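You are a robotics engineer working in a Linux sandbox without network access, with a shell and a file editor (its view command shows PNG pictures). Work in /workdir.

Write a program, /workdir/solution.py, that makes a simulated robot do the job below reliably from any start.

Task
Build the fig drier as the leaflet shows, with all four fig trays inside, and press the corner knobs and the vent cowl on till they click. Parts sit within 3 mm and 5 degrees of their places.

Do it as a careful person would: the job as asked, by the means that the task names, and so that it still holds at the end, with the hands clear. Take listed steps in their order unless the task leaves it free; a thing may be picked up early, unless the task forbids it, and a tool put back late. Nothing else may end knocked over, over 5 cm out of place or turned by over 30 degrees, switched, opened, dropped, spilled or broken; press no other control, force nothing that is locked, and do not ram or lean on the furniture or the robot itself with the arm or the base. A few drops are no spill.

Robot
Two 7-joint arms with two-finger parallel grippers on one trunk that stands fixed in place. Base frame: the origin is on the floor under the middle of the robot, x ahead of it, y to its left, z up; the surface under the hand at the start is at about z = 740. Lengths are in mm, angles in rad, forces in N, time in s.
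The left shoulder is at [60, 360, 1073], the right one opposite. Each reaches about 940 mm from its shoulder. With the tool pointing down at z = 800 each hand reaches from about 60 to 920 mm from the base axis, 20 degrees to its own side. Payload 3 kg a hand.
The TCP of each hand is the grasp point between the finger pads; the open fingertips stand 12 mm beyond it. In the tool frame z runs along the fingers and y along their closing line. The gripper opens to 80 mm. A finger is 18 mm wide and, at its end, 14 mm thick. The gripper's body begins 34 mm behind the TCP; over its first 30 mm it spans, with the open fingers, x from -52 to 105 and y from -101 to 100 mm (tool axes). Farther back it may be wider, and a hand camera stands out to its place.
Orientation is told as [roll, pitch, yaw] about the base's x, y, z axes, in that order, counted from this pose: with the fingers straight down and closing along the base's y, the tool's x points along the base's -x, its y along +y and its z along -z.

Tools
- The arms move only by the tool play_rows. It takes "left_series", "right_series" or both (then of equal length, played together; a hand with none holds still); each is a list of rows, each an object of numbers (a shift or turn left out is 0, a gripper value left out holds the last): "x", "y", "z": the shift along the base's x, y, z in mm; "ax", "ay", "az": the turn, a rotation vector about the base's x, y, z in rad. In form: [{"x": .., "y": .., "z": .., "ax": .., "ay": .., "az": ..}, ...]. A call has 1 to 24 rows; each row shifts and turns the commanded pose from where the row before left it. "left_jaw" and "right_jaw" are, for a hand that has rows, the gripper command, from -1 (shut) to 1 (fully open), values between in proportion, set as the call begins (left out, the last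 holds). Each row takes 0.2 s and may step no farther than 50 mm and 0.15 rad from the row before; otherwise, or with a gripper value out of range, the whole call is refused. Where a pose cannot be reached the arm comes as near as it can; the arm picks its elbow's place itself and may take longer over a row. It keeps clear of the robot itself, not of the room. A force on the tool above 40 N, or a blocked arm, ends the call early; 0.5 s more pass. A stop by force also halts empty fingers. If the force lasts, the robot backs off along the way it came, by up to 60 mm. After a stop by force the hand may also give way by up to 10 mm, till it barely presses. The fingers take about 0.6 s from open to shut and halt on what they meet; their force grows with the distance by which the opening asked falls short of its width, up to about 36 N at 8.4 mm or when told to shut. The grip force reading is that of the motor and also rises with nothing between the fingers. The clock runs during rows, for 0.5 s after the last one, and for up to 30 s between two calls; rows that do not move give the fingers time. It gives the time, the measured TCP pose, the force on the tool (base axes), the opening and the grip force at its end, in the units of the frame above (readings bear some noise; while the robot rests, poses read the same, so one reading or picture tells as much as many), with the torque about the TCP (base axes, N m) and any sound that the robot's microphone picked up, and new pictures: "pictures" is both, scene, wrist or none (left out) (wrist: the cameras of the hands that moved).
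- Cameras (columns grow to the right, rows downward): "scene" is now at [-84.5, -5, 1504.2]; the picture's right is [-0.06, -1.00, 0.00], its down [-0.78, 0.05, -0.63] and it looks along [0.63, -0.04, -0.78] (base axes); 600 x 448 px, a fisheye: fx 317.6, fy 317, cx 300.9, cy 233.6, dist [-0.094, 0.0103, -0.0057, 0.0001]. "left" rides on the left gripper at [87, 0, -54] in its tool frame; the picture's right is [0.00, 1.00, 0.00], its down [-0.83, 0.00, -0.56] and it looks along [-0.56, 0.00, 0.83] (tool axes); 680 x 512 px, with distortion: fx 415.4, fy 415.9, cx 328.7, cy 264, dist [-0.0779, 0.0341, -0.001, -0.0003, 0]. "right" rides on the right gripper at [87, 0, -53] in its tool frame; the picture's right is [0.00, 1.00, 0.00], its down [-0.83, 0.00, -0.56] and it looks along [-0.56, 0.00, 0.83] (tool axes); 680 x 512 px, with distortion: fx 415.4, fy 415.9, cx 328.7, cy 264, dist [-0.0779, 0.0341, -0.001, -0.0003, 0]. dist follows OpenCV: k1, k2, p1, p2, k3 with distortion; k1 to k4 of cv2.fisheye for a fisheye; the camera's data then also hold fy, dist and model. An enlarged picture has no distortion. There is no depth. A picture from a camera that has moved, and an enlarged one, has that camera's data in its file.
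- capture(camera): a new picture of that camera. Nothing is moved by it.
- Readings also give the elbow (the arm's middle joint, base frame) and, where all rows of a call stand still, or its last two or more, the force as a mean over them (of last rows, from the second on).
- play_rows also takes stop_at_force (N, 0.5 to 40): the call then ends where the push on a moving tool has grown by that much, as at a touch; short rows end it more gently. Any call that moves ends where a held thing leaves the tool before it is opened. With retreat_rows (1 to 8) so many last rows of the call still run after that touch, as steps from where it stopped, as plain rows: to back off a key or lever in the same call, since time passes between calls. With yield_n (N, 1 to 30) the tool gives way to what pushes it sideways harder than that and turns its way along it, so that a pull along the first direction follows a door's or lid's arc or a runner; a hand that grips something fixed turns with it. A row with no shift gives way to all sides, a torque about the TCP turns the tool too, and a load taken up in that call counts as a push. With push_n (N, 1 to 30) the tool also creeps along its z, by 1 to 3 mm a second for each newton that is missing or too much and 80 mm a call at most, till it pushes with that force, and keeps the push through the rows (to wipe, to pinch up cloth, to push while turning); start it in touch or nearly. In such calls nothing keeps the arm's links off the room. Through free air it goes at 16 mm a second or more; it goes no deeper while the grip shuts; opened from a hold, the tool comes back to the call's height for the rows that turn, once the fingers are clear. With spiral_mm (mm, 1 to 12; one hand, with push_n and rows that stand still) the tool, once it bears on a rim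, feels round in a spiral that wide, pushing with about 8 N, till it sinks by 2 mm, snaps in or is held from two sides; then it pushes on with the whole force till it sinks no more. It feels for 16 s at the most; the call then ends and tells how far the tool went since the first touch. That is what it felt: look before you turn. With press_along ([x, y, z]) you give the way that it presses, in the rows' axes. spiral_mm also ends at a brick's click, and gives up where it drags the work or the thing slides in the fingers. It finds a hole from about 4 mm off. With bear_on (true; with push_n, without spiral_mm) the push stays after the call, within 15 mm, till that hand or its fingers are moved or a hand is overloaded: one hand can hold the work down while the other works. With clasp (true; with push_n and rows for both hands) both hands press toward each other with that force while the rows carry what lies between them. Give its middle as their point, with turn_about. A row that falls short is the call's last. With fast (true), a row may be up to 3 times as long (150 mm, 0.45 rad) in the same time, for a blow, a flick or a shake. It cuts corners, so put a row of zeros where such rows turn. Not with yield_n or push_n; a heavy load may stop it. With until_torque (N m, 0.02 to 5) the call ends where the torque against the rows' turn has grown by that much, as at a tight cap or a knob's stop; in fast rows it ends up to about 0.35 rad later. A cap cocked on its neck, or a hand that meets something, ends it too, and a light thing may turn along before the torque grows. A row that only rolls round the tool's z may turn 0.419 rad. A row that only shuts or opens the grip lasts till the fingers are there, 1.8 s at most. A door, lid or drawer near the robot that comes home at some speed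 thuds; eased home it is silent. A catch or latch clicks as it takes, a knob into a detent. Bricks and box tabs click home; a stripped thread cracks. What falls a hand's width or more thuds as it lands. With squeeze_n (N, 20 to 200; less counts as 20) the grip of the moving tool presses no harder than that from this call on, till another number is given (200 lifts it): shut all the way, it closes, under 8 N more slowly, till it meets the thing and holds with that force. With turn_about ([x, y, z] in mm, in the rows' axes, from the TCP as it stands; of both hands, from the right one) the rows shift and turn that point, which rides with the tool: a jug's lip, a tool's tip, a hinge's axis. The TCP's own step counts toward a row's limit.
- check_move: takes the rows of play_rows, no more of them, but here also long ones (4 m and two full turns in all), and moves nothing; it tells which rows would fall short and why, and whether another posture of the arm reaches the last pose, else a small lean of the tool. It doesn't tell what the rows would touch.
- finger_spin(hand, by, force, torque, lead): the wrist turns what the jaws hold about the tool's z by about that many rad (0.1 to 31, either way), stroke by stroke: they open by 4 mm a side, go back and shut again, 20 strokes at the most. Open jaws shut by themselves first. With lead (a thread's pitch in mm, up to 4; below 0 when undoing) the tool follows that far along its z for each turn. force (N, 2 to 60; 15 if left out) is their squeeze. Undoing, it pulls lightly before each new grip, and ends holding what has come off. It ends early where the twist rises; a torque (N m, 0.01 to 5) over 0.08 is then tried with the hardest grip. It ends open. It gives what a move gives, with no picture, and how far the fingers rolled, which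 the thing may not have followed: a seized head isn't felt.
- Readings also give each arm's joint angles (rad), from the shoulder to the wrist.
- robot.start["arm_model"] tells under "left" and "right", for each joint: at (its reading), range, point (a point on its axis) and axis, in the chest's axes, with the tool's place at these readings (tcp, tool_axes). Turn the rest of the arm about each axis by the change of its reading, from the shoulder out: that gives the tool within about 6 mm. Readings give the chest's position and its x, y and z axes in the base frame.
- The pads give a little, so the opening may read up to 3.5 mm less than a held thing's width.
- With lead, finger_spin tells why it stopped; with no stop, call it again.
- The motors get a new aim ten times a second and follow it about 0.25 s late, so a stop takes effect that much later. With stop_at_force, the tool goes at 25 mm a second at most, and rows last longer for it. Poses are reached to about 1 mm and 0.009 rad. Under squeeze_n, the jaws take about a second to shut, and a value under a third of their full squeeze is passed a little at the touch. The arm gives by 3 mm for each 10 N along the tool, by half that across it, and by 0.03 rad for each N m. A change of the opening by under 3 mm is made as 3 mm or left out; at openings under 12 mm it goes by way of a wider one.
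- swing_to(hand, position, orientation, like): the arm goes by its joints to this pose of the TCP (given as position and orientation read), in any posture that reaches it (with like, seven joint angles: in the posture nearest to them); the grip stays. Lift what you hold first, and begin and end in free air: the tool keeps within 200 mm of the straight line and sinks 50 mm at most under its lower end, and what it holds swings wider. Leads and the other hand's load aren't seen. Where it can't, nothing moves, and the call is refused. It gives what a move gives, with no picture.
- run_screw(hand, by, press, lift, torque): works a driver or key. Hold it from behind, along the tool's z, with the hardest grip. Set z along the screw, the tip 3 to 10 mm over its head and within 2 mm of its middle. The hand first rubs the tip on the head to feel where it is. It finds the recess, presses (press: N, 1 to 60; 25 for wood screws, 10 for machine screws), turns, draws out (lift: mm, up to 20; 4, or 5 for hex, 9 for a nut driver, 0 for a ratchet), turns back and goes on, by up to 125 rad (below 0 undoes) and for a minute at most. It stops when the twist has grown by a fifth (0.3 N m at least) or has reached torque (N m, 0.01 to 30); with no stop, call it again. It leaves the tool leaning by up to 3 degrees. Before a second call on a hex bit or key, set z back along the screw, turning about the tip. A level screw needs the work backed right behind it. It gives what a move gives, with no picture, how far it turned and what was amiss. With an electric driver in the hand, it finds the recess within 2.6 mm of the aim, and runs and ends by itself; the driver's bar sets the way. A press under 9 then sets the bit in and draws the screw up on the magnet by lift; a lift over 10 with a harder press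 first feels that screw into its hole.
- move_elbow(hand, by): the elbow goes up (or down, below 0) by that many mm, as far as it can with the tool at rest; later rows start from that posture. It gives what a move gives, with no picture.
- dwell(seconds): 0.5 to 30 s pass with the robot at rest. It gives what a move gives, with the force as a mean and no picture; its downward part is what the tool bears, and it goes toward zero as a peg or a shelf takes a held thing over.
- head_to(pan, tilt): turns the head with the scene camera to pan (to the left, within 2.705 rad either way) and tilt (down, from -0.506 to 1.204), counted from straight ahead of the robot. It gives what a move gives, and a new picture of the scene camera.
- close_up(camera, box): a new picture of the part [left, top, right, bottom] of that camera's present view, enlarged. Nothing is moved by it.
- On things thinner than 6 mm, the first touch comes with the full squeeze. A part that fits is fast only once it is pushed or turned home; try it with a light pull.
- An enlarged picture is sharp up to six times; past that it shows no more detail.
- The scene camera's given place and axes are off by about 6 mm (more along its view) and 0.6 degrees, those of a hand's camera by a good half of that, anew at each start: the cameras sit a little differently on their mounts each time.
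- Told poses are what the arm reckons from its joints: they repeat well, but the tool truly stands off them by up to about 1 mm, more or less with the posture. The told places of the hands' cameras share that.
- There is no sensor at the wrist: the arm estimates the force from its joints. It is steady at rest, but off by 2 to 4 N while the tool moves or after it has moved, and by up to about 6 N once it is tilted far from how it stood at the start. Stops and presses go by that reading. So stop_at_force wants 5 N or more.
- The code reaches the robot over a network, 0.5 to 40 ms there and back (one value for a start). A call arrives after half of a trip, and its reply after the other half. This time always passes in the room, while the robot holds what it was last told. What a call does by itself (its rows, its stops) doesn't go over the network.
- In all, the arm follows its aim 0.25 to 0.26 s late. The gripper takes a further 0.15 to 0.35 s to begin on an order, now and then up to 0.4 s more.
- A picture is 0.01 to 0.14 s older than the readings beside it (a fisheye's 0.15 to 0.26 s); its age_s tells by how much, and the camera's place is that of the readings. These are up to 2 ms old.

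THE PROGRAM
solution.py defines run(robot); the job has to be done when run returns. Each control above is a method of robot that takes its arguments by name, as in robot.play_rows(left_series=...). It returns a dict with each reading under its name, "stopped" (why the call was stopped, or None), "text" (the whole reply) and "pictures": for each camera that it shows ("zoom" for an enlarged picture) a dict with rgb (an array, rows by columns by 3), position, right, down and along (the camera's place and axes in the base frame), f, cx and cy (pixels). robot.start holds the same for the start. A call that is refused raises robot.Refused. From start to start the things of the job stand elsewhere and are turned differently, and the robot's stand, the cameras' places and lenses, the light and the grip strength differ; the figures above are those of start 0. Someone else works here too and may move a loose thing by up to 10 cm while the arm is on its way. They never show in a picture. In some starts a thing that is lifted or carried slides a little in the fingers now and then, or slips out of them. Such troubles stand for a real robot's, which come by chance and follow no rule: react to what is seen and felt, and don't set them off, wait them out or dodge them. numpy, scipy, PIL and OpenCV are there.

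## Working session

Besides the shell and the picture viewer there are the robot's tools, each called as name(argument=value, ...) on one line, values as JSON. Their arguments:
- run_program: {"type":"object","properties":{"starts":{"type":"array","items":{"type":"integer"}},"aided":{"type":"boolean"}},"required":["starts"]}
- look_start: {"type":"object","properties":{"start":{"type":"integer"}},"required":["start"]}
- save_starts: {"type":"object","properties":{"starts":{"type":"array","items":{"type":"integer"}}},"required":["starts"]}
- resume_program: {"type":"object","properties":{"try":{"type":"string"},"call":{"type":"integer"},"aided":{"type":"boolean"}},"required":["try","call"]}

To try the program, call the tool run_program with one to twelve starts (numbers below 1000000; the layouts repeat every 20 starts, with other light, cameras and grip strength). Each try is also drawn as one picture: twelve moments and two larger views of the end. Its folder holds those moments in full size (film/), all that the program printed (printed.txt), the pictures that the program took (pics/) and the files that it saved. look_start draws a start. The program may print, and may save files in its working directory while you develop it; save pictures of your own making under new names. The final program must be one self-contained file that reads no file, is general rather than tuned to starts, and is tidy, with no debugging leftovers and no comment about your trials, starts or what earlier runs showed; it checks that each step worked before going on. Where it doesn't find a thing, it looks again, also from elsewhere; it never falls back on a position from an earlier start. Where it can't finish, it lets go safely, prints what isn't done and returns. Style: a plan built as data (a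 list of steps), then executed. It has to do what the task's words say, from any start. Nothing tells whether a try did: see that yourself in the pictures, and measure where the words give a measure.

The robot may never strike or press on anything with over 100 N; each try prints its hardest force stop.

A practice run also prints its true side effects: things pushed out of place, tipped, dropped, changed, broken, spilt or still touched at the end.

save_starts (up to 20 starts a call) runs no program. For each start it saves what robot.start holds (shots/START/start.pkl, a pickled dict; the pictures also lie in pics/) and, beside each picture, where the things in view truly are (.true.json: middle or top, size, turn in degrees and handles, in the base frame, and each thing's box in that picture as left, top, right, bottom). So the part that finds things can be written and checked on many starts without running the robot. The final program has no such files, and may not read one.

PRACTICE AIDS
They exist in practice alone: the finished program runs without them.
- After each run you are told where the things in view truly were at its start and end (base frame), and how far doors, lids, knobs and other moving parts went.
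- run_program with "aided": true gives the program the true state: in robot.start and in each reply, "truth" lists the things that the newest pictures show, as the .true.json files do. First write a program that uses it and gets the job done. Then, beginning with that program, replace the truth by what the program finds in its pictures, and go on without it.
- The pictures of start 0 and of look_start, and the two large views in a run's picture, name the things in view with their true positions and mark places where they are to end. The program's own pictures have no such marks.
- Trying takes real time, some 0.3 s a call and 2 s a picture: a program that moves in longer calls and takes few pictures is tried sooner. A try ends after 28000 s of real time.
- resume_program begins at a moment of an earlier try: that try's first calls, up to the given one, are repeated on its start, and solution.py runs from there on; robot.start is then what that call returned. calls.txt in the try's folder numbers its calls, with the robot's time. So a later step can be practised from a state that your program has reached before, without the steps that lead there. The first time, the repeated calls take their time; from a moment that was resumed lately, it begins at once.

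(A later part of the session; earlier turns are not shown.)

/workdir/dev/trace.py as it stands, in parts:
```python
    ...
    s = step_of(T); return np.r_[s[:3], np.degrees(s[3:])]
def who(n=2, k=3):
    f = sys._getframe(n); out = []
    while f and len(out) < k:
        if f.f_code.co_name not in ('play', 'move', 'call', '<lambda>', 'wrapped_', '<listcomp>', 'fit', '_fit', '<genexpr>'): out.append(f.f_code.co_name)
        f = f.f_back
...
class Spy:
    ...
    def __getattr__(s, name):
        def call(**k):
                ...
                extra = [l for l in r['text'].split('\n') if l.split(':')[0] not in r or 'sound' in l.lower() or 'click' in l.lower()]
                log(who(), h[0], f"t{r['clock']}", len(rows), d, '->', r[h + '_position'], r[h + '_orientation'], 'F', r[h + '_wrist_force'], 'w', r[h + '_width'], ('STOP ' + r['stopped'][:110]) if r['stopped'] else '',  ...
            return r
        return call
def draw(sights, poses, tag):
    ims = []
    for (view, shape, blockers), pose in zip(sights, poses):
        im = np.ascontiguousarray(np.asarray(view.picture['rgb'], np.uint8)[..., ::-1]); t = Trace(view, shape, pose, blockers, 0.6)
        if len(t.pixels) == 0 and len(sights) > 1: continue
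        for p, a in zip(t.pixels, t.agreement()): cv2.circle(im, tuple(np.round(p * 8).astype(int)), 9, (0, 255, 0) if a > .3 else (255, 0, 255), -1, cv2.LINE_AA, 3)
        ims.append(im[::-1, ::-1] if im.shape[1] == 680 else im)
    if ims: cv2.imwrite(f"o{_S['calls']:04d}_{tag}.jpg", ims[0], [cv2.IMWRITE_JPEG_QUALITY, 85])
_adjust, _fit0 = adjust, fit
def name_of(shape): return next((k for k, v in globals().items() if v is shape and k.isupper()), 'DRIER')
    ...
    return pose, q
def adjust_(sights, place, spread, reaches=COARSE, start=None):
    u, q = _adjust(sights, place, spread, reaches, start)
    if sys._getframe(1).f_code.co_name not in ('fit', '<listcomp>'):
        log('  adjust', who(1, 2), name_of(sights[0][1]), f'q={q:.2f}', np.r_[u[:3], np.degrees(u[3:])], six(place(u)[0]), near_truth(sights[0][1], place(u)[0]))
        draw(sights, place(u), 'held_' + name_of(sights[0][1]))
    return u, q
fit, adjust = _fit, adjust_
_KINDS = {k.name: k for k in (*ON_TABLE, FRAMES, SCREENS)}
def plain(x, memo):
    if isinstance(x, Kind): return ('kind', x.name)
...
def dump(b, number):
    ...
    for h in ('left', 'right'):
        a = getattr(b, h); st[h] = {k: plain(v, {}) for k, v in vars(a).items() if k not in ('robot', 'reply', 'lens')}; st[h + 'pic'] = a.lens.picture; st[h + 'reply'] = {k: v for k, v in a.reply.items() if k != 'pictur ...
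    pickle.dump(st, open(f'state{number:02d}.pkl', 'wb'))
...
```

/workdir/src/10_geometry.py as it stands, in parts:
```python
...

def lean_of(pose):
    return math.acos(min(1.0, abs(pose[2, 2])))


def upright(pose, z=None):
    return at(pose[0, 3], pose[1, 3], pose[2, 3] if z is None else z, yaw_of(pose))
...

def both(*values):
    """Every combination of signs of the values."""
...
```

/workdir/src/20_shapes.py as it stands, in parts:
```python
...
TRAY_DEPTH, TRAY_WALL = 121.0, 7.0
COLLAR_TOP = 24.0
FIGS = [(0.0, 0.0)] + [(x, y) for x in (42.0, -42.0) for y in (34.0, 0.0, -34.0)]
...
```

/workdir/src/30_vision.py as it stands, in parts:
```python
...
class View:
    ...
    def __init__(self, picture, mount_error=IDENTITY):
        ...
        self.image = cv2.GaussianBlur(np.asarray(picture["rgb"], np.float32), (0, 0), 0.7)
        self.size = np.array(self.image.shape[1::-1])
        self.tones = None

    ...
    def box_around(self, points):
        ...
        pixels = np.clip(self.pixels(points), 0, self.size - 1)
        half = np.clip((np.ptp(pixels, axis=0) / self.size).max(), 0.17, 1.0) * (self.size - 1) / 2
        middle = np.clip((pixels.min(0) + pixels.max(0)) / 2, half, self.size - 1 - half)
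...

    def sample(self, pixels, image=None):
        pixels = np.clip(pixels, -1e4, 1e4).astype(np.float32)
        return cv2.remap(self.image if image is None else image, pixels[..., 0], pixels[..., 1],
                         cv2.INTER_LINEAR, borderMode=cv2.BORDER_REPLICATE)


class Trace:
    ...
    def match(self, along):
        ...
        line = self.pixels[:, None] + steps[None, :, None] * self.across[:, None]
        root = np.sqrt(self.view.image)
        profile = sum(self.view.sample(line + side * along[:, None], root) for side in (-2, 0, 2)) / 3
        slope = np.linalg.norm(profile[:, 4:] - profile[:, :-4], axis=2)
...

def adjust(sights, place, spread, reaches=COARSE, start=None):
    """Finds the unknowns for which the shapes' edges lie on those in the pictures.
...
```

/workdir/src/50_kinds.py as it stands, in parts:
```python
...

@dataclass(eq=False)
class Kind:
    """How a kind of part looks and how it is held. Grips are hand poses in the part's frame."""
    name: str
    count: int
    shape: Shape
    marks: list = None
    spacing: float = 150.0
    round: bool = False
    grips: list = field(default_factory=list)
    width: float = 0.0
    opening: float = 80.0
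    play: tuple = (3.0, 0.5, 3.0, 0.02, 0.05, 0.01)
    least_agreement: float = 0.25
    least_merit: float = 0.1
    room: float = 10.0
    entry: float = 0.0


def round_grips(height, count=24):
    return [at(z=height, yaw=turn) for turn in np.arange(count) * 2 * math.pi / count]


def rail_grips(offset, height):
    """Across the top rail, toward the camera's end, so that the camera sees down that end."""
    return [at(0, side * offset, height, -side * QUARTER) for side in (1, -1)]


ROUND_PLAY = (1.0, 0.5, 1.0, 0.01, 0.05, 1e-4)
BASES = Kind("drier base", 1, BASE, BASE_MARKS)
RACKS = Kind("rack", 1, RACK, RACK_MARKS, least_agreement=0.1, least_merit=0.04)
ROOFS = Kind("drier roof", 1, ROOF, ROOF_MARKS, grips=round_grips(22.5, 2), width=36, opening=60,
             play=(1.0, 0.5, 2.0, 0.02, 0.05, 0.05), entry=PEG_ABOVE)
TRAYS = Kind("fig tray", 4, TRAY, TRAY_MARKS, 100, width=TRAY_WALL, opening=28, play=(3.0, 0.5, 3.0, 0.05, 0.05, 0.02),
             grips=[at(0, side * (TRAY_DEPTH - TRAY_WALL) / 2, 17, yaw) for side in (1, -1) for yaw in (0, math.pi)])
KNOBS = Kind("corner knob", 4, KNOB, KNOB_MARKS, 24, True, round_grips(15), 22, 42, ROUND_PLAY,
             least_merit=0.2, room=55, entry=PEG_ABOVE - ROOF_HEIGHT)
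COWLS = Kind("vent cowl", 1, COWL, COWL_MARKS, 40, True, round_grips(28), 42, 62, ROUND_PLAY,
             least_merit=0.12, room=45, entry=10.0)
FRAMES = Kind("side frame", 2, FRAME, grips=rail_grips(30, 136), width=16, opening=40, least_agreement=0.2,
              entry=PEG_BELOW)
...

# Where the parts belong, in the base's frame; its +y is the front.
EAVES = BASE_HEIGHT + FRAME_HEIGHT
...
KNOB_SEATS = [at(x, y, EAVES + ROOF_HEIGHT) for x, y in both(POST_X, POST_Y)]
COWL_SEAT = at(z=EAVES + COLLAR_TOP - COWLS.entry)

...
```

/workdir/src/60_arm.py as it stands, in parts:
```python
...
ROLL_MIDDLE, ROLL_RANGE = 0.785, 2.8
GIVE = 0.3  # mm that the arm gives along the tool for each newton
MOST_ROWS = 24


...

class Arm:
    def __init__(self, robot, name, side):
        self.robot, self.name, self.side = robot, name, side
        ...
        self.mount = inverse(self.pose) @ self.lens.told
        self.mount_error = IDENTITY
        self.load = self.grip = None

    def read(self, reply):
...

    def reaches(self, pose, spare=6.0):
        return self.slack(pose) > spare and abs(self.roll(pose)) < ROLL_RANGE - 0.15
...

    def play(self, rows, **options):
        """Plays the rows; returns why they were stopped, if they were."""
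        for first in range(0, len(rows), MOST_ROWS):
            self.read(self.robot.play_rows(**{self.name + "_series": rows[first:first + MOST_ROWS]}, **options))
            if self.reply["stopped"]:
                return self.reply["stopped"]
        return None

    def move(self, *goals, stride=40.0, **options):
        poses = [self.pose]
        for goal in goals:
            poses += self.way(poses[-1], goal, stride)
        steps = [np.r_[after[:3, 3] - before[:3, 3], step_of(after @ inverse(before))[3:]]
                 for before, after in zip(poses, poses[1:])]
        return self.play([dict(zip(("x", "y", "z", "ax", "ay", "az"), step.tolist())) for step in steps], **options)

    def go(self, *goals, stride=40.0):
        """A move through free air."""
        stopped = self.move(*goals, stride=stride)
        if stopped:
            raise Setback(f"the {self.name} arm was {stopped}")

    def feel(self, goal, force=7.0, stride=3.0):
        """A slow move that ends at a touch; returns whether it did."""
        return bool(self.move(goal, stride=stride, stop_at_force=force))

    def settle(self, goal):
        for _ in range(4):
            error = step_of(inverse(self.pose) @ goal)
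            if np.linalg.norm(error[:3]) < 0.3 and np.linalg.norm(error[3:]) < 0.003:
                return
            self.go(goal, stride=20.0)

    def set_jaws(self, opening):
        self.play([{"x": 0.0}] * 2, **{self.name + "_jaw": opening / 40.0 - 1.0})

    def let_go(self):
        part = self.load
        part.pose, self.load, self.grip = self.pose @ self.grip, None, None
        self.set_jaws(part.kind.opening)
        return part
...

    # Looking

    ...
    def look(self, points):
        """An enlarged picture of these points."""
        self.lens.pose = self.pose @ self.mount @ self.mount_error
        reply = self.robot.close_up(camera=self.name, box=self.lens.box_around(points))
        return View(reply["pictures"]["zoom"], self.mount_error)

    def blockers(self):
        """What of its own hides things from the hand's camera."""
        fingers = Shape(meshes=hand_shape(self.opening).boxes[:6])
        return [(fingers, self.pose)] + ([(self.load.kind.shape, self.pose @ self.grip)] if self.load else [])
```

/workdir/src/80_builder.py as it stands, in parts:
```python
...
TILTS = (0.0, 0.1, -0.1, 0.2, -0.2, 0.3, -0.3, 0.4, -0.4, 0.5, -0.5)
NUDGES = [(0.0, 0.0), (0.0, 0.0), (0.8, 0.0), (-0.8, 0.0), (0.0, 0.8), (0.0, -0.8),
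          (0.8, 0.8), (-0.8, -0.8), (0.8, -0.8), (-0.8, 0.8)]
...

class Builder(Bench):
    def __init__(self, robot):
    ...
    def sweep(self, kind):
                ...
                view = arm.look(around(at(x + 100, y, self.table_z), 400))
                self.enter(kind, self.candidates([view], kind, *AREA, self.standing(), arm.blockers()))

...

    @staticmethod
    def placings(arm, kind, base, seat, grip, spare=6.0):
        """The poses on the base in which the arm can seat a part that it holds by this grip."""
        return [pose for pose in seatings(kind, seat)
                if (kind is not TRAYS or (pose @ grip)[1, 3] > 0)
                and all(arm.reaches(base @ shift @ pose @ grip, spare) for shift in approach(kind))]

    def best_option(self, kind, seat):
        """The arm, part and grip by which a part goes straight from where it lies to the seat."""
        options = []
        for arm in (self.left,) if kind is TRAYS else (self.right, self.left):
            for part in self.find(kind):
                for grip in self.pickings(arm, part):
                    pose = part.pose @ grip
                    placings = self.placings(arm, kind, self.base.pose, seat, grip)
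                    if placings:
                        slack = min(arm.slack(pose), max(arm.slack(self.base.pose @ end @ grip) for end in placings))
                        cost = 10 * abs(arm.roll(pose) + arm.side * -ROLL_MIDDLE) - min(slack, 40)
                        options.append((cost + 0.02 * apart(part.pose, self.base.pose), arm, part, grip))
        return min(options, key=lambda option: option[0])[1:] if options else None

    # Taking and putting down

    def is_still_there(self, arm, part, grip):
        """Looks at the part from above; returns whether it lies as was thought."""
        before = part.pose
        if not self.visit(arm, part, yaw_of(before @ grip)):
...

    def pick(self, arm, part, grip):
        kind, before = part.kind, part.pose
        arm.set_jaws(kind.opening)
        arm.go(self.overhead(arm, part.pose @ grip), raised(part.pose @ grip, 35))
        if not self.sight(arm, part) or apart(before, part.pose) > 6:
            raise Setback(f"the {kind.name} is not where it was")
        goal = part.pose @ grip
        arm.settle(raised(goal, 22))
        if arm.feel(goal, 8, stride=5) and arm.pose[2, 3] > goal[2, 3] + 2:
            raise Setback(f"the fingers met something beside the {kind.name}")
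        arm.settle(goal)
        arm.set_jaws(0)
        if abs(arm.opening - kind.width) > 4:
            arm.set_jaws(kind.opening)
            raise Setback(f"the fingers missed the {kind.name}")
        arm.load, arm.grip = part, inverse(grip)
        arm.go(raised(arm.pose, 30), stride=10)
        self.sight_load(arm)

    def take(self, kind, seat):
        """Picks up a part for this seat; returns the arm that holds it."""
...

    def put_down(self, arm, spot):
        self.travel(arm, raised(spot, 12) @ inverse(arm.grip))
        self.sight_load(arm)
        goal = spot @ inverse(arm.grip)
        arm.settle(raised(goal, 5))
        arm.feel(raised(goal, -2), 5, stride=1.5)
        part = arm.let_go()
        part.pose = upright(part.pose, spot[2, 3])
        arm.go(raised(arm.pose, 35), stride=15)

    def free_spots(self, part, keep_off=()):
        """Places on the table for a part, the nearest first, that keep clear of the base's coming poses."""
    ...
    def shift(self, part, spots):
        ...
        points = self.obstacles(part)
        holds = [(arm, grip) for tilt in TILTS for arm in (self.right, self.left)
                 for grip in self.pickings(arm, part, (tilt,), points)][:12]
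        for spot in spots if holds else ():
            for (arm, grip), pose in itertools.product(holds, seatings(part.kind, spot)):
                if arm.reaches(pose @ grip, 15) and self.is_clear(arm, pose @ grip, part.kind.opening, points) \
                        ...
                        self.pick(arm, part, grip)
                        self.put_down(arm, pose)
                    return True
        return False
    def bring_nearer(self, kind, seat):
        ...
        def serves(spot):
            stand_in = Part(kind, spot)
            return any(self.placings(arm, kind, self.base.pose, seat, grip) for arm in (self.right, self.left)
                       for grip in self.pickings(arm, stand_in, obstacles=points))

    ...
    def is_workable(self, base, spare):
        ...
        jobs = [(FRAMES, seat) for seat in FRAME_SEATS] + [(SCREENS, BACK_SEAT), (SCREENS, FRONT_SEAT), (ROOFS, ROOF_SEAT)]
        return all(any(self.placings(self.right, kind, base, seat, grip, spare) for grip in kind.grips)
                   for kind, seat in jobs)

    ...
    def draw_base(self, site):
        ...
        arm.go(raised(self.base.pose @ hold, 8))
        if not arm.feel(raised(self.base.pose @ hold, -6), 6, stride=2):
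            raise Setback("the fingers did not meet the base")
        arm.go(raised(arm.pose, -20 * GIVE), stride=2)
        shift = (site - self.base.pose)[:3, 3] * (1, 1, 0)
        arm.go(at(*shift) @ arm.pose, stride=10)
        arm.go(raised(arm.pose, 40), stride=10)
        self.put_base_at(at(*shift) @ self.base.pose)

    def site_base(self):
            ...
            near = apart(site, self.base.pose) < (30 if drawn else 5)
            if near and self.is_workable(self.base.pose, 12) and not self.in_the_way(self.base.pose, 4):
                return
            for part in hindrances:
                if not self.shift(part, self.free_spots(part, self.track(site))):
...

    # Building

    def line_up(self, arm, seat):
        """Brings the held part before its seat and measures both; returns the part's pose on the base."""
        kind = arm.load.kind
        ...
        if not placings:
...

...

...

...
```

View /workdir/pics/m.png

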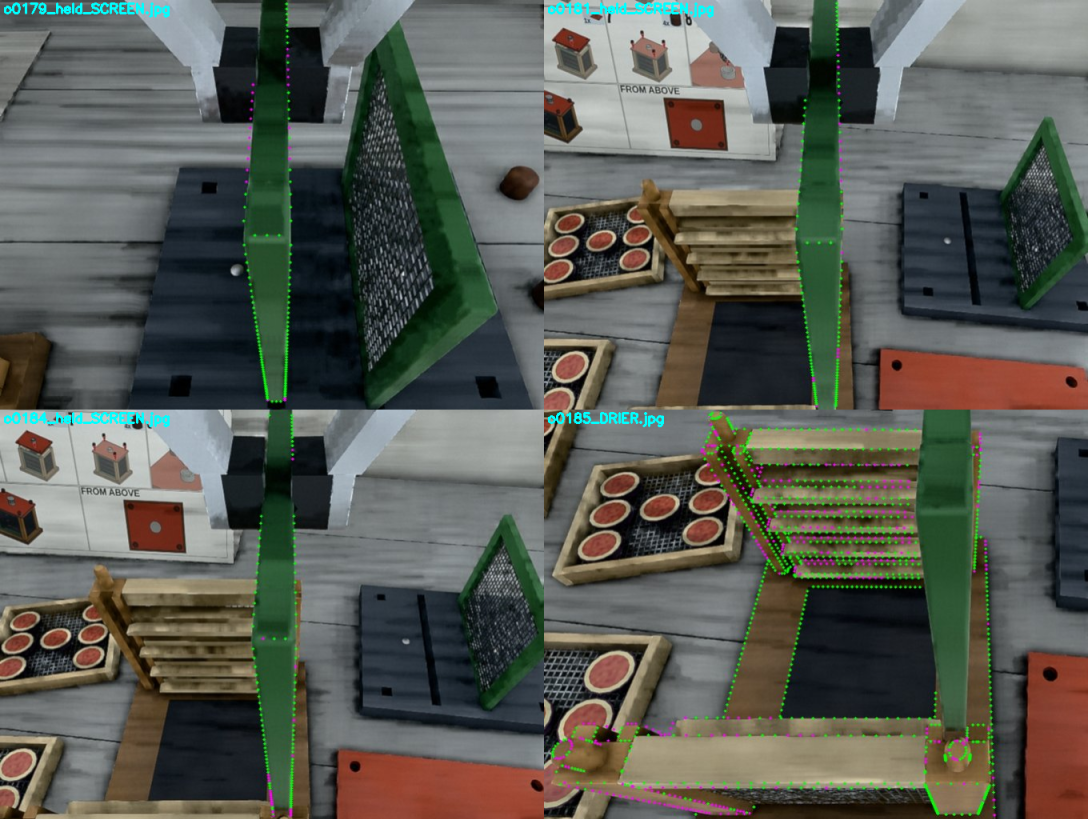

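```bash
cd /workdir && for d in runs/007_*; do echo $d $(stat -c '%y' $d/solution.py | cut -c12-19) $(ls -t $d/pics | tail -1) $(stat -c '%y' $d/pics/$(ls -t $d/pics | tail -1) | cut -c12-19) $(stat -c '%y' $d/pics/$(ls -t $d/pics | head -1) | cut -c12-19) $(wc -l < $d/calls.txt); done; head -5 runs/009_start0/calls.txt | cut -c1-200; cat dev/layouts.py | head -30; ls shots
```

```text
runs/007_start0 10:18:20 049_zoom.png 00:00:00 00:00:00 44
runs/007_start1 10:20:03 049_zoom.png 00:00:00 00:00:00 44
runs/007_start10 10:18:24 049_zoom.png 00:00:00 00:00:00 44
runs/007_start12 10:20:04 049_zoom.png 00:00:00 00:00:00 44
runs/007_start17 10:18:15 049_zoom.png 00:00:00 00:00:00 44
runs/007_start9 10:18:11 049_zoom.png 00:00:00 00:00:00 44
1 3.8 s play_rows
2 6.3 s play_rows
3 7.3 s head_to
4 7.4 s close_up
5 7.4 s close_up
import json,numpy as np,cv2
def layout(s):
    T={}
    for c in ['scene','left','right']:
        for t in json.load(open(f'/workdir/shots/{s}/pics/000_{c}.true.json'))['things']:
            T[(t['name'],tuple(t['centre']))]=t
    return list(T.values())
if __name__=='__main__':
    k=0.27
    tiles=[]
    for s in range(20):
        im=np.full((170,360,3),255,np.uint8)
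        P=lambda x,y:(int((680-y)*k),int((1050-x)*k))
        for sy in (360,-360): cv2.circle(im,P(60,sy),int(800*k),(200,200,255),1)
        for t in layout(s):
            a=np.radians(t['yaw']);R=np.array([[np.cos(a),-np.sin(a)],[np.sin(a),np.cos(a)]])
            c=np.array([[1,1],[1,-1],[-1,-1],[-1,1]])*np.array(t['size'][:2])/2@R.T+t['centre'][:2]
            col={'drier base':(0,80,160),'drier roof':(0,0,255),'fig tray':(0,160,200),'fly screen':(0,160,0)}.get(t['name'],(0,0,0))
            cv2.polylines(im,[np.array([P(*p) for p in c])],True,col,1)
        cv2.putText(im,str(s),(3,14),0,0.5,(0,0,0),1);cv2.rectangle(im,(0,0),(359,169),(128,128,128))
        tiles.append(im)
    cv2.imwrite('/workdir/pics/m.png',np.vstack([np.hstack(tiles[i:i+4]) for i in range(0,20,4)]))
0
1
10
11
12
13
14
15
16
17
18
19
2
3
4
5
6
7
8
9
```

```bash
cd /workdir && python3 dev/layouts.py
```

```text
(no output)
```

View /workdir/pics/m.png

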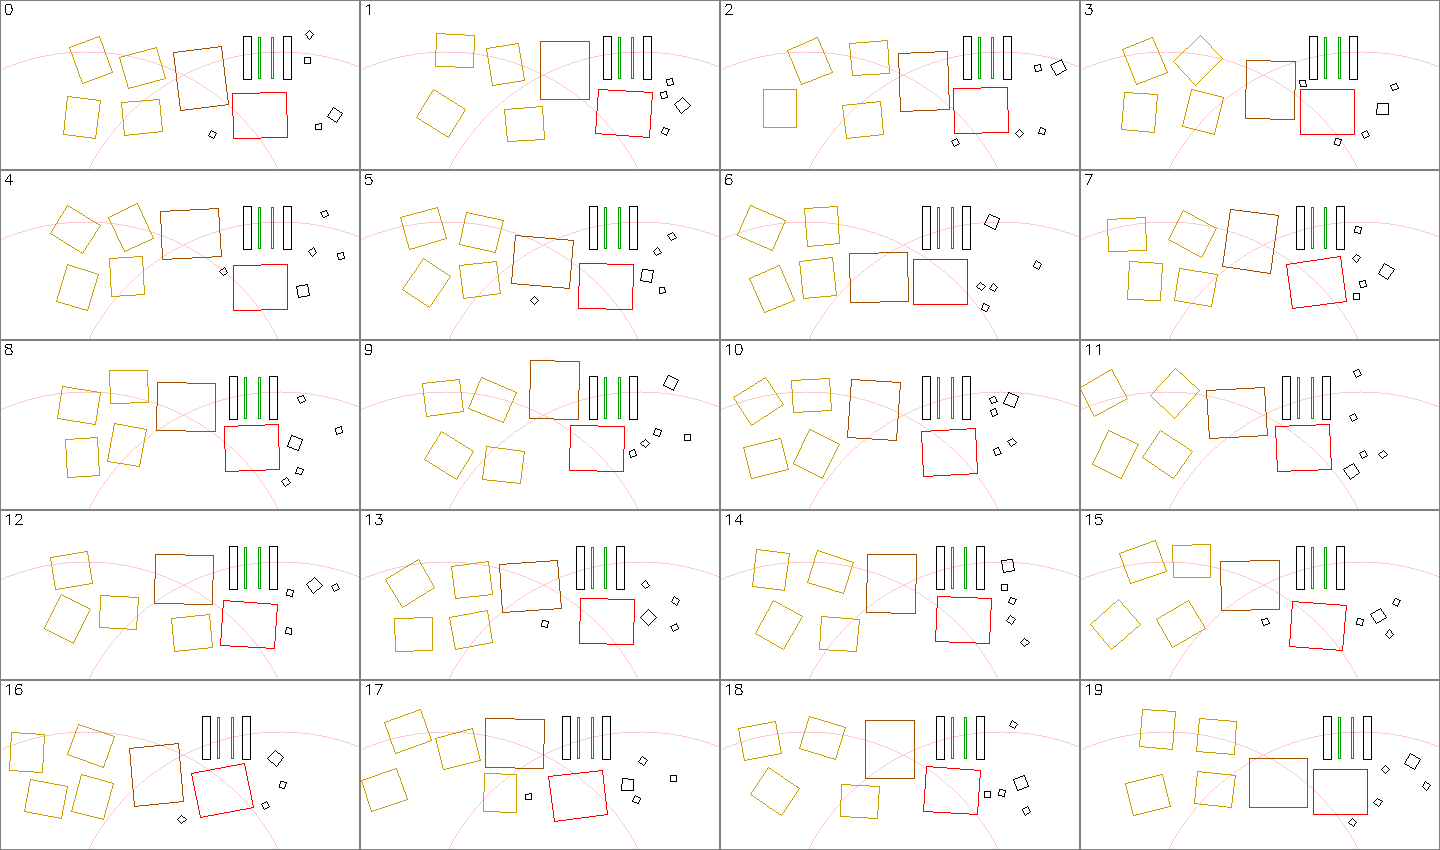

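```bash
cd /workdir && ls runs/009_start0/pics | tail -32 | tr '\n' ' '; cat > dev/m3.py <<'E'
exec(open('/workdir/dev/off.py').read())
import pickle
st=pickle.load(open('runs/009_start0/state07.pkl','rb'))
me=st['right']['mount_error']
fs=sorted(glob.glob('runs/009_start0/pics/*_zoom.png'))
f=[x for x in fs if '179_' in x or '0179' in x]
print(f)
v=View(load(f[0]),me)
pose,q=fit([v],SCREEN,at(834,-329.3,745,QUARTER),(3,3,1,.01,.01,.01))
print(six(pose),q)
for name,mk in (('side',lambda w:Shape(boxes=[box(-4,4,s*77,s*(77-w),20,120) for s in (1,-1)],step=2)),('top',lambda w:Shape(boxes=[box(-4,4,-60,60,140-w,140)],step=2)),('bot',lambda w:Shape(boxes=[box(-4,4,-60,60,0,w)],step=2))):
    print(name,[(w,round(float(Trace(v,mk(w),pose,(),0.6).agreement().mean()),2)) for w in np.arange(8,24,1.0)])
save([overlay(v,[(SCREEN,pose)])],cols=1)
E
python3 dev/m3.py
```

```text
172_zoom.json 172_zoom.png 173_zoom.json 173_zoom.png 185_zoom.json 185_zoom.png 187_zoom.json 187_zoom.png 190_zoom.json 190_zoom.png 203_zoom.json 203_zoom.png 205_zoom.json 205_zoom.png 206_zoom.json 206_zoom.png 208_zoom.json 208_zoom.png 209_zoom.json 209_zoom.png 225_zoom.json 225_zoom.png 226_zoom.json 226_zoom.png 241_zoom.json 241_zoom.png 242_zoom.json 242_zoom.png 257_zoom.json 257_zoom.png 258_zoom.json 258_zoom.png []Traceback (most recent call last):
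  File "/workdir/dev/m3.py", line 8, in <module>
    v=View(load(f[0]),me)
                ~^^^
IndexError: list index out of range
```

```bash
cd /workdir && sed -i "s/'179_' in x or '0179' in x/'203_' in x/" dev/m3.py && python3 dev/m3.py
```

```text
['runs/009_start0/pics/203_zoom.png']
[ 837.1  -331.49  742.99   -1.04    0.23   90.56] 0.5659540891647339
side [(np.float64(8.0), 0.39), (np.float64(9.0), 0.41), (np.float64(10.0), 0.47), (np.float64(11.0), 0.48), (np.float64(12.0), 0.47), (np.float64(13.0), 0.47), (np.float64(14.0), 0.48), (np.float64(15.0), 0.42), (np.float64(16.0), 0.43), (np.float64(17.0), 0.5), (np.float64(18.0), 0.48), (np.float64(19.0), 0.46), (np.float64(20.0), 0.44), (np.float64(21.0), 0.42), (np.float64(22.0), 0.49), (np.float64(23.0), 0.44)]
top [(np.float64(8.0), 0.35), (np.float64(9.0), 0.34), (np.float64(10.0), 0.34), (np.float64(11.0), 0.32), (np.float64(12.0), 0.4), (np.float64(13.0), 0.47), (np.float64(14.0), 0.41), (np.float64(15.0), 0.4), (np.float64(16.0), 0.46), (np.float64(17.0), 0.43), (np.float64(18.0), 0.43), (np.float64(19.0), 0.43), (np.float64(20.0), 0.42), (np.float64(21.0), 0.44), (np.float64(22.0), 0.45), (np.float64(23.0), 0.41)]
bot [(np.float64(8.0), 0.5), (np.float64(9.0), 0.39), (np.float64(10.0), 0.32), (np.float64(11.0), 0.34), (np.float64(12.0), 0.33), (np.float64(13.0), 0.38), (np.float64(14.0), 0.41), (np.float64(15.0), 0.4), (np.float64(16.0), 0.34), (np.float64(17.0), 0.34), (np.float64(18.0), 0.37), (np.float64(19.0), 0.45), (np.float64(20.0), 0.5), (np.float64(21.0), 0.48), (np.float64(22.0), 0.39), (np.float64(23.0), 0.39)]
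```

View /workdir/pics/m.png

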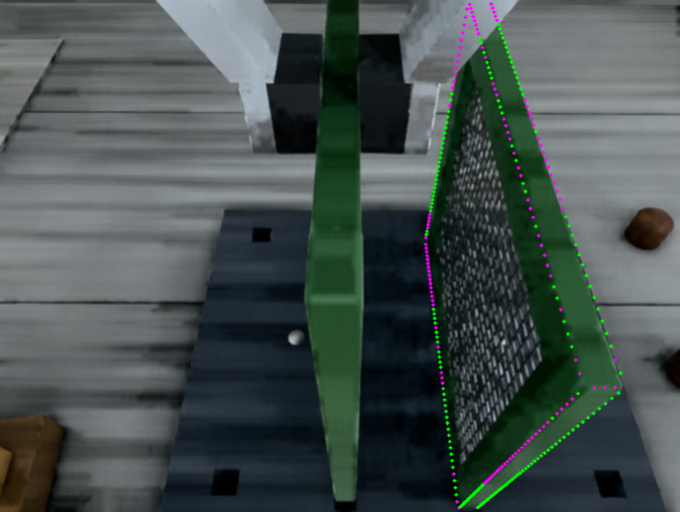

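```bash
cd /workdir && cp -r src src_v1 && python3 - <<'E'
import re
p='src/30_vision.py'; s=open(p).read()
s=s.replace('''        self.size = np.array(self.image.shape[1::-1])
''','''        self.root = np.sqrt(self.image)
        self.size = np.array(self.image.shape[1::-1])
''')
s=s.replace('''        half = np.clip((np.ptp(pixels, axis=0) / self.size).max(), 0.17, 1.0) * (self.size - 1) / 2''','''        half = np.clip(1.1 * (np.ptp(pixels, axis=0) / self.size).max(), 0.17, 1.0) * (self.size - 1) / 2''')
s=s.replace('''    def sample(self, pixels, image=None):
        pixels = np.clip(pixels, -1e4, 1e4).astype(np.float32)
        return cv2.remap(self.image if image is None else image, pixels[..., 0], pixels[..., 1],
                         cv2.INTER_LINEAR, borderMode=cv2.BORDER_REPLICATE)
''','''    def sample(self, pixels):
        pixels = np.clip(pixels, -1e4, 1e4).astype(np.float32)
        return cv2.remap(self.root, pixels[..., 0], pixels[..., 1], cv2.INTER_LINEAR, borderMode=cv2.BORDER_REPLICATE)
''')
s=s.replace('''        root = np.sqrt(self.view.image)
        profile = sum(self.view.sample(line + side * along[:, None], root) for side in (-2, 0, 2)) / 3''','''        profile = sum(self.view.sample(line + side * along[:, None]) for side in (-2, 0, 2)) / 3''')
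a=s.index('def adjust(')
s=s[:a]+'''def agreement_of(traces):
    """The share of the traces' edges that the pictures bear out."""
    values = np.concatenate([trace.agreement() for trace in traces])
    return float(values.mean()) if len(values) >= 8 else 0.0


def adjust(sights, place, spread, reaches=COARSE, start=None):
    """Finds the unknowns for which the shapes' edges lie on those in the pictures.

    sights: (view, shape, blockers) each; place(unknowns) gives a pose for each sight; spread is how
    far from zero each unknown is expected. Returns the unknowns and a trace for each sight.
    """
    spread = np.asarray(spread, float)
    unknowns = np.zeros(len(spread)) if start is None else np.array(start, float)
    for reach in reaches:
        traces = [Trace(view, shape, pose, blockers, reach)
                  for (view, shape, blockers), pose in zip(sights, place(unknowns))]
        offset, strength, scale, window = (np.concatenate([getattr(trace, name) for trace in traces])
                                           for name in ("offset", "strength", "scale", "reach"))
        slopes = np.column_stack([
            np.concatenate([trace.shift(pose) for trace, pose in zip(traces, place(unknowns + step))]) / 1e-3
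            for step in 1e-3 * np.diag(spread)])
        trust = strength ** 2 / (1.0 + (0.25 * scale) ** 2)
        change = np.zeros(len(spread))
        for tolerance in (1.0, 1.0, 0.6, 0.6, 0.4, 0.4, 0.4):
            weight = trust / (1 + ((offset - slopes @ change) / (tolerance * window)) ** 2) ** 2
            change = np.linalg.solve(slopes.T @ (slopes * weight[:, None]) + np.eye(len(spread)),
                                     slopes.T @ (weight * offset) - unknowns / spread)
        unknowns = unknowns + change * spread
    return unknowns, traces


def fit(views, shape, guess, spread, blockers=(), reaches=COARSE, starts=(None,)):
    """The pose of a shape near a guess, and its agreement; spread is along and about its own axes."""
    sights = [(view, shape, blockers) for view in views]
    found = [adjust(sights, lambda step: [guess @ motion(step)] * len(views), spread, reaches, start)
             for start in starts]
    step, traces = max(found, key=lambda result: agreement_of(result[1]))
    return guess @ motion(step), agreement_of(traces)


def scan(view, shape, guess, radius, turns, cell=4.0, count=6):
    """The likeliest poses of a shape that has been shifted on the level and turned by one of the turns."""
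    slopes = np.stack([cv2.Sobel(view.root, -1, *order, scale=0.25) for order in ((1, 0), (0, 1))], -1)
    edges = np.minimum([np.linalg.norm(slopes @ (math.cos(turn), math.sin(turn)), axis=2)
                        for turn in np.arange(8) * math.pi / 8], 1.0)
    blur = 0.5 * cell * view.focal[0] / np.linalg.norm(view.pose[:3, 3] - guess[:3, 3])
    edges = np.array([cv2.GaussianBlur(edge, (0, 0), blur) for edge in edges - np.roll(edges, 4, 0)])
    shifts = np.mgrid[-radius:radius:cell, -radius:radius:cell, :1].reshape(3, -1).T
    poses = [at(*guess[:3, 3], turn) @ at(*-guess[:3, 3]) @ guess for turn in turns]
    scores = np.zeros((len(poses), len(shifts)))
    for score, pose in zip(scores, poses):
        trace = Trace(view, shape, pose, (), 1.0)
        some = slice(None, None, 1 + len(trace.points) // 250)
        bins = np.round(np.arctan2(*trace.across[some].T[::-1]) * 8 / math.pi).astype(int) % 8
        pixels = np.clip(view.pixels(moved(pose, trace.points[some]) + shifts[:, None]), 0, view.size - 1).astype(int)
        score += edges[bins, pixels[..., 1], pixels[..., 0]].sum(1) / max(len(bins), 1)
    found = []
    for _ in range(count):
        turn, shift = np.unravel_index(scores.argmax(), scores.shape)
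        found.append(at(*shifts[shift]) @ poses[turn])
        scores[np.ix_(np.abs(turns - turns[turn]) < 0.2, np.linalg.norm(shifts - shifts[shift], axis=1) < 3 * cell)] = -1
    return found


'''
open(p,'w').write(s)

p='src/10_geometry.py'; s=open(p).read()
s=s.replace('''def lean_of(pose):
    return math.acos(min(1.0, abs(pose[2, 2])))


''','')
s=s.replace('''def both(*values):''','''def misfit_of(pose, goal):
    """The distance and the angle between two poses."""
    step = step_of(inverse(goal) @ pose)
    return np.linalg.norm(step.reshape(2, 3), axis=1)


def both(*values):''')
open(p,'w').write(s)

p='src/50_kinds.py'; s=open(p).read()
a=s.index('@dataclass(eq=False)\nclass Kind'); b=s.index('# Where the parts belong')
s=s[:a]+'''@dataclass(eq=False)
class Kind:
    """How a kind of part looks, how it is held and how it goes in."""
    name: str
    count: int
    shape: Shape
    marks: list = None                           # its colours, if it is looked for on the table
    spacing: float = 150.0                       # how near two of them can lie
    round: bool = False
    grips: list = field(default_factory=list)    # the hand's poses in the part's frame
    width: float = 0.0                           # between the fingers
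    opening: float = 80.0                        # of the fingers as they come down on it
    play: tuple = (3.0, 0.8, 3.0, 0.02, 0.05, 0.01)  # in the fingers, along and about the hand's axes
    entries: list = field(default_factory=list)  # ways into its seat: its poses, counted from the seat
    last: np.ndarray = field(default_factory=at)  # its pose as it is let go, counted from the seat
    least_agreement: float = 0.25
    least_merit: float = 0.1
    room: float = 10.0                           # that it needs beside the drier to be picked up


def round_grips(height, count=24):
    return [at(z=height, yaw=turn) for turn in np.arange(count) * 2 * math.pi / count]


def rail_grips(offsets, height):
    """Across the top rail, from its middle toward the camera's end."""
    return [at(0, side * offset, height, -side * QUARTER) for offset in offsets for side in (1, -1)]


def straight_entry(height, depth):
    return [[at(z=height + 3), at(z=height - depth)]]


def leaning_entry(side):
    """A screen has no chamfer: one corner dips into its groove, then the edge, then the screen is set upright."""
    return [at(side * across, along, FRAME_HEIGHT - depth) @ motion([0, 0, 0, -rake, side * lean, 0]) @ at(-4 * side, -77)
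            for across, along, depth, lean, rake in ((2.0, 75.0, -3.0, 0.2, 0.03), (2.0, 75.0, 2.0, 0.2, 0.03),
                                                     (2.0, 78.2, 2.0, 0.2, 0.03), (2.0, 78.2, 2.0, 0.2, 0.0),
                                                     (4.7, 78.0, 2.5, 0.2, 0.0), (4.7, 77.5, 4.5, 0.1, 0.0),
                                                     (4.2, 77.0, 8.0, 0.0, 0.0))]


ROUND_PLAY = (1.0, 0.8, 1.5, 0.005, 0.03, 1e-4)
BASES = Kind("drier base", 1, BASE, BASE_MARKS)
RACKS = Kind("rack", 1, RACK, RACK_MARKS, least_agreement=0.1, least_merit=0.04)
ROOFS = Kind("drier roof", 1, ROOF, ROOF_MARKS, grips=round_grips(22.5, 4), width=36, opening=60,
             play=(1.0, 0.8, 2.0, 0.02, 0.05, 0.05), entries=straight_entry(PEG_ABOVE, 6))
TRAYS = Kind("fig tray", 4, TRAY, TRAY_MARKS, 100, width=TRAY_WALL, opening=28, play=(3.0, 0.8, 3.0, 0.05, 0.05, 0.02),
             grips=[at(0, side * (TRAY_DEPTH - TRAY_WALL) / 2, 17, yaw) for side in (1, -1) for yaw in (0, math.pi)],
             entries=[[at(y=152, z=4), at(y=112, z=4)]], last=at(y=42))
KNOBS = Kind("corner knob", 4, KNOB, KNOB_MARKS, 24, True, round_grips(15), 22, 42, ROUND_PLAY,
             straight_entry(PEG_ABOVE - ROOF_HEIGHT, 5), least_merit=0.2, room=55)
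COWLS = Kind("vent cowl", 1, COWL, COWL_MARKS, 40, True, round_grips(28), 42, 62, ROUND_PLAY,
             straight_entry(SPIGOT, 5), least_merit=0.12, room=45)
FRAMES = Kind("side frame", 2, FRAME, grips=rail_grips((20, 40), 136), width=16, opening=40,
              entries=straight_entry(PEG_BELOW, 6))
SCREENS = Kind("fly screen", 2, SCREEN, grips=rail_grips((0, 15, 30), 140), width=8, opening=28,
               entries=[leaning_entry(1), leaning_entry(-1)], last=at(z=3.5))
ON_TABLE = (ROOFS, BASES, RACKS, TRAYS, KNOBS, COWLS)

'''+s[b:]
s=s.replace('COLLAR_TOP - COWLS.entry','COLLAR_TOP - SPIGOT')
open(p,'w').write(s)
p='src/20_shapes.py'; s=open(p).read()
s=s.replace('COLLAR_TOP = 24.0','COLLAR_TOP, SPIGOT = 24.0, 10.0')
open(p,'w').write(s)

p='src/60_arm.py'; s=open(p).read()
s=s.replace('''GIVE = 0.3  # mm that the arm gives along the tool for each newton
''','''GIVE = 0.3          # mm that the arm gives along the tool for each newton
LEAST_TURN = 0.006  # the arm follows neither smaller turns nor shifts of less than a whole millimetre
''')
s=s.replace('''class Arm:
''','''def row_of(step):
    return dict(zip(("x", "y", "z", "ax", "ay", "az"), map(float, step)))


class Arm:
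''')
s=s.replace('''        self.mount_error = IDENTITY
        self.load = self.grip = None
''','''        self.mount_error = self.posture_error = IDENTITY
        self.load = self.grip = None
        self.clicks = 0
''')
s=s.replace('''    def reaches(self, pose, spare=6.0):''','''    def twist(self, pose):
        """How far the hand is turned from facing away from the shoulder."""
        return abs(self.roll(pose) - self.side * ROLL_MIDDLE)

    def reaches(self, pose, spare=6.0):''')
a=s.index('    def play(self'); b=s.index('    # Looking')
s=s[:a]+'''    def play(self, rows, **options):
        """Plays the rows; returns why they were stopped, if they were."""
        self.posture_error = IDENTITY
        for first in range(0, len(rows), MOST_ROWS):
            self.read(self.robot.play_rows(**{self.name + "_series": rows[first:first + MOST_ROWS]}, **options))
            self.clicks += "click" in self.reply["text"].lower()
            if self.load and self.opening < self.load.kind.width - 4:
                raise Setback(f"the {self.let_go().kind.name} slipped out of the fingers")
            if self.reply["stopped"]:
                return self.reply["stopped"]
        return None

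    def move(self, *goals, start=None, stride=40.0, **options):
        """Goes through the goals, or, given a start, makes the steps that would lead from there through them."""
        poses = [self.pose if start is None else start]
        for goal in goals:
            poses += self.way(poses[-1], goal, stride)
        return self.play([row_of([*(after - before)[:3, 3], *step_of(after @ inverse(before))[3:]])
                          for before, after in zip(poses, poses[1:])], **options)

    def go(self, *goals, stride=40.0):
        """A move through free air."""
        stopped = self.move(*goals, stride=stride)
        if stopped:
            raise Setback(f"the {self.name} arm was {stopped}")

    def lift(self, height, stride=10.0):
        self.go(raised(self.pose, height), stride=stride)

    def feel(self, shift, force=7.0, stride=3.0):
        """A slow shift that ends at a touch; returns whether it did."""
        return bool(self.move(at(*shift) @ self.pose, stride=stride, stop_at_force=force))

    def press(self, depth, force):
        """Presses down with up to this force on something that yields by this depth, and eases off."""
        start, travel = self.pose[2, 3], depth + force * GIVE
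        if not self.move(raised(self.pose, -travel), stride=1.5):
            self.lift(max(0.0, travel - (start - self.pose[2, 3])))

    def settle(self, goal, point=(0.0, 0.0, 0.0)):
        """Goes to the goal and corrects the pose until a point of the hand is where the goal has it."""
        self.go(goal, stride=20.0)
        for may_turn in (True, True, False, False):
            turn = step_of(goal @ inverse(self.pose))[3:]
            turn *= may_turn * (np.abs(turn) > LEAST_TURN)
            lever = moved(motion([0, 0, 0, *turn]), self.pose[:3, :3] @ point)
            shift = np.round(0.85 * (moved(goal, point) - self.pose[:3, 3] - lever))
            if not (turn.any() or shift.any()):
                return
            self.play([row_of([*shift, *turn])])

    def set_jaws(self, opening):
        if abs(opening - self.opening) > 2:
            self.play([{"x": 0.0}] * 2, **{self.name + "_jaw": opening / 40.0 - 1.0})

    def held(self):
        """The pose of the part in the hand."""
        return self.pose @ self.grip

    def let_go(self):
        part = self.load
        part.pose, self.load, self.grip = self.held(), None, None
        self.set_jaws(part.kind.opening)
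        return part

'''+s[b:]
s=s.replace('''        self.lens.pose = self.pose @ self.mount @ self.mount_error
        reply = self.robot.close_up(camera=self.name, box=self.lens.box_around(points))
        return View(reply["pictures"]["zoom"], self.mount_error)
''','''        error = self.mount_error @ self.posture_error
        self.lens.pose = self.pose @ self.mount @ error
        return View(self.robot.close_up(camera=self.name, box=self.lens.box_around(points))["pictures"]["zoom"], error)
''')
s=s.replace('''        fingers = Shape(meshes=hand_shape(self.opening).boxes[:6])
        return [(fingers, self.pose)] + ([(self.load.kind.shape, self.pose @ self.grip)] if self.load else [])''','''        return [(Shape(meshes=hand_shape(self.opening).boxes[:6]), self.pose)]''')
s=s.replace('''    def blockers(self):
        """What of its own hides things from the hand's camera."""''','''    def fingers(self):
        """The fingers, as things that hide others from the hand's camera."""''')
open(p,'w').write(s)
E
cat > src/70_bench.py <<'E'
# ---------------------------------------------------------------- the table and what is on it

TABLE_Z = 740.0
AREA = np.array([[490.0, -720.0], [960.0, 720.0]])
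ON_A_PLANE = (6.0, 6.0, 0.7, 0.002, 0.002, 0.06)
LOOSELY_SEATED = (3.0, 3.0, 3.0, 0.02, 0.02, 0.02)
DRIER_PLAY = (3.0, 3.0, 0.7, 0.003, 0.003, 0.02)
BETWEEN_THE_ARMS = (1.2, 1.2, 1.2, 0.002, 0.002, 0.003)
SLIDES = [(x, 0, z, 0, pitch, 0) for pitch in (0, 0.07, -0.07, 0.15, -0.15) for x, z in ((0, -6), (7, 0), (-7, 0), (0, 6))]
SMALL_TURNS = np.linspace(-0.5, 0.5, 21)
CLEAR_SIGHT = 0.42


def around(pose, radius, height=0.0):
    return moved(upright(pose), circle(radius, 0.0, 12) + circle(radius, height, 12))


def surroundings(shape, pose, margin):
    """The corners of a box that holds the shape with a margin."""
    return moved(pose, list(itertools.product(*zip(shape.points.min(0) - margin, shape.points.max(0) + margin))))


class Bench:
    """Knows where the parts are, finds them again and moves the hands among them."""

    def __init__(self, robot):
        self.robot = robot
        self.left, self.right = Arm(robot, "left", 1), Arm(robot, "right", -1)
        self.parts = []
        self.table_z = TABLE_Z
        self.head_error = IDENTITY
        self.building = False

    def other(self, arm):
        return self.left if arm is self.right else self.right

    def all_of(self, kind):
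        return [part for part in self.parts if part.kind is kind]

    def loose(self, kind):
        return [part for part in self.all_of(kind) if part.seat is None]

    @property
    def base(self):
        return self.all_of(BASES)[0]

    def drier(self):
        return Shape.joined([(BASE, IDENTITY)] + [(part.kind.shape, part.seat)
                                                  for part in self.parts if part.seat is not None])

    def put_base_at(self, pose):
        self.base.pose = pose
        for part in self.parts:
            if part.seat is not None:
                part.pose = pose @ part.seat

    def standing(self, *but):
        return [part for part in self.parts if part not in (*but, self.left.load, self.right.load)]

    # Moving about

    def is_clear(self, arm, pose, opening, points, margin=4.0):
        """Whether hand and forearm keep off the points, and off the table, in this pose."""
        hand = hand_shape(round(opening))
        wrist = arm.wrist(pose)
        forearm = (arm.shoulder - wrist) / np.linalg.norm(arm.shoulder - wrist)
        offsets = points - wrist
        off_forearm = np.linalg.norm(offsets - np.clip(offsets @ forearm, 0, 380)[:, None] * forearm, axis=1)
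        return (moved(pose, hand.points)[:, 2].min() > self.table_z and off_forearm.min(initial=99) > 62
                and not hand.contains(moved(inverse(pose), points), margin))

    def obstacles(self, *but):
        return np.vstack([part.points() for part in self.standing(*but)])

    def overhead(self, arm, pose):
        """The pose straight above this one from which the hand and its load pass over everything."""
        hang = 25.0
        if arm.load:
            hang = max(hang, pose[2, 3] - moved(pose @ arm.grip, arm.load.kind.shape.points)[:, 2].min())
        top = max([self.table_z + 185] + [part.points()[:, 2].max() for part in self.standing()])
        return raised(pose, max(0.0, top + hang + 25 - pose[2, 3]))

    def post(self, arm):
        """The pose from which an idle hand watches the drier."""
        return arm.looking_at(moved(self.base.pose, (0, 0, 150)), 520, -1.0 * arm.side, -0.45)

    def withdraw(self, arm, place):
        if misfit_of(arm.pose, place)[0] > 40:
            arm.go(self.overhead(arm, arm.pose), place)

    def travel(self, arm, goal):
        """Up, across and down to the goal, the other hand having withdrawn."""
        other = self.other(arm)
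        watches = self.building and other.side * (self.post(other)[1, 3] - goal[1, 3]) > 120
        self.withdraw(other, self.post(other) if watches else other.rest)
        if apart(arm.pose, goal) < 30 and abs(arm.roll(goal) - arm.roll(arm.pose)) < 0.15:
            arm.go(goal)
        else:
            arm.go(self.overhead(arm, arm.pose), self.overhead(arm, goal), goal)

    def park(self):
        for arm in sorted((self.left, self.right), key=lambda arm: -arm.side * arm.pose[1, 3]):
            self.withdraw(arm, arm.rest)

    # The head's camera

    def head_views(self):
        self.park()
        lens = View(self.robot.head_to(pan=0.0, tilt=0.8)["pictures"]["scene"], self.head_error)
        boxes = [lens.box_around(around(at(AREA[:, 0].mean(), y, self.table_z), 230, 60)) for y in (440, 0, -440)]
        return [View(self.robot.close_up(camera="scene", box=box)["pictures"]["zoom"], self.head_error)
                for box in boxes]

    def is_taken(self, kind, pose, others):
        """Whether a part of this kind could not stand there for the others."""
        core = moved(pose, circle(0.2 * kind.spacing, 0.0))
        return any(other.kind.shape.gap(moved(inverse(other.pose), core)) < 0 for other in others)

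    def candidates(self, views, kind, low, high, others, blockers=()):
        """The places at which the views show a part of this kind, the likeliest first."""
        shape, found = FULL_RACK if kind is RACKS else kind.shape, []
        for guess, alike in search(views, kind, low, high, self.table_z):
            if not self.is_taken(kind, guess, others):
                starts = [(0, shift, 0, 0, 0, 0) for shift in (-20, -10, 0, 10, 20)] if kind is RACKS else (None,)
                pose, agreement = fit(views, shape, guess, ON_A_PLANE, blockers, starts=starts)
                if agreement > kind.least_agreement:
                    found.append((upright(pose), alike * agreement))
        return [pose for pose, merit in sorted(found, key=lambda entry: -entry[1]) if merit > kind.least_merit]

    def survey(self, views=None):
        """Finds anew all that lies loose on the table."""
        views = views or self.head_views()
        kinds = [kind for kind in ON_TABLE if not (kind is BASES and self.building or kind is RACKS and self.all_of(RACKS))]
        self.parts = [part for part in self.parts if part.kind not in kinds or part.seat is not None
                      or part not in self.standing()]
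        for kind in kinds:
            self.enter(kind, self.candidates(views, kind, *AREA, self.standing()))

    def enter(self, kind, poses):
        for pose in poses:
            if len(self.all_of(kind)) < kind.count and not self.is_taken(kind, pose, self.standing()):
                if kind is BASES and pose[1, 1] < pose[0, 1]:
                    pose = pose @ at(yaw=math.pi)  # its front is the opening that faces the left arm
                self.parts.append(Part(kind, pose))
                if kind is RACKS:
                    self.parts += [Part(FRAMES, pose @ place) for place in FRAMES_IN_RACK]
                    self.parts += [Part(SCREENS, pose @ place) for place in SCREENS_IN_RACK]

    # The hands' cameras

    def blockers(self, arm, part):
        return arm.fingers() + [(other.kind.shape, other.pose) for other in self.standing(part)
                                if apart(other.pose, part.pose) < 330 and other.kind is not RACKS]

    def view_of(self, arm, part, radius):
        points = part.kind.shape.points
        return arm.look(around(part.pose, np.linalg.norm(points[:, :2], axis=1).max() + radius, points[:, 2].max()))

    def note(self, part, pose):
        """Notes a part's new pose, turned as like the old one as its symmetry allows."""
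        turn = yaw_of(part.pose) - yaw_of(pose)
        part.pose = pose @ at(yaw=turn if part.kind.round else turn - wrapped(turn, math.pi))

    def sight(self, arm, part, slip=0.0):
        """Measures a loose part at its last place; returns whether it is still there."""
        kind, view = part.kind, self.view_of(arm, part, 15)
        spread = ON_A_PLANE if self.is_on_table(part) else (6, 6, 1, 0.005, 0.02, 0.02)
        starts = [(x, y, 0, 0, 0, 0) for x in {-slip, 0, slip} for y in {-slip, 0, slip}]
        pose, agreement = fit([view], kind.shape, part.pose, spread, self.blockers(arm, part), starts=starts)
        if agreement > CLEAR_SIGHT:
            self.note(part, pose)
        return agreement > CLEAR_SIGHT

    def is_on_table(self, part):
        return part.kind.marks is not None and abs(part.pose[2, 3] - self.table_z) < 8

    def visit(self, arm, part, yaw=0.0):
        """Looks for a loose part from high up, where it is seen even if it has been moved."""
        kind, spot = part.kind, part.pose[:2, 3]
        self.travel(arm, self.overhead(arm, at(*part.pose[:3, 3], yaw) @ at(x=-60)))
        if not self.is_on_table(part):
            return self.sight(arm, part, 6.0)
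        others = [other for other in self.standing(part) if apart(other.pose, part.pose) > kind.spacing / 2]
        poses = self.candidates([self.view_of(arm, part, 120)], kind, spot - 125, spot + 125, others,
                                self.blockers(arm, part))
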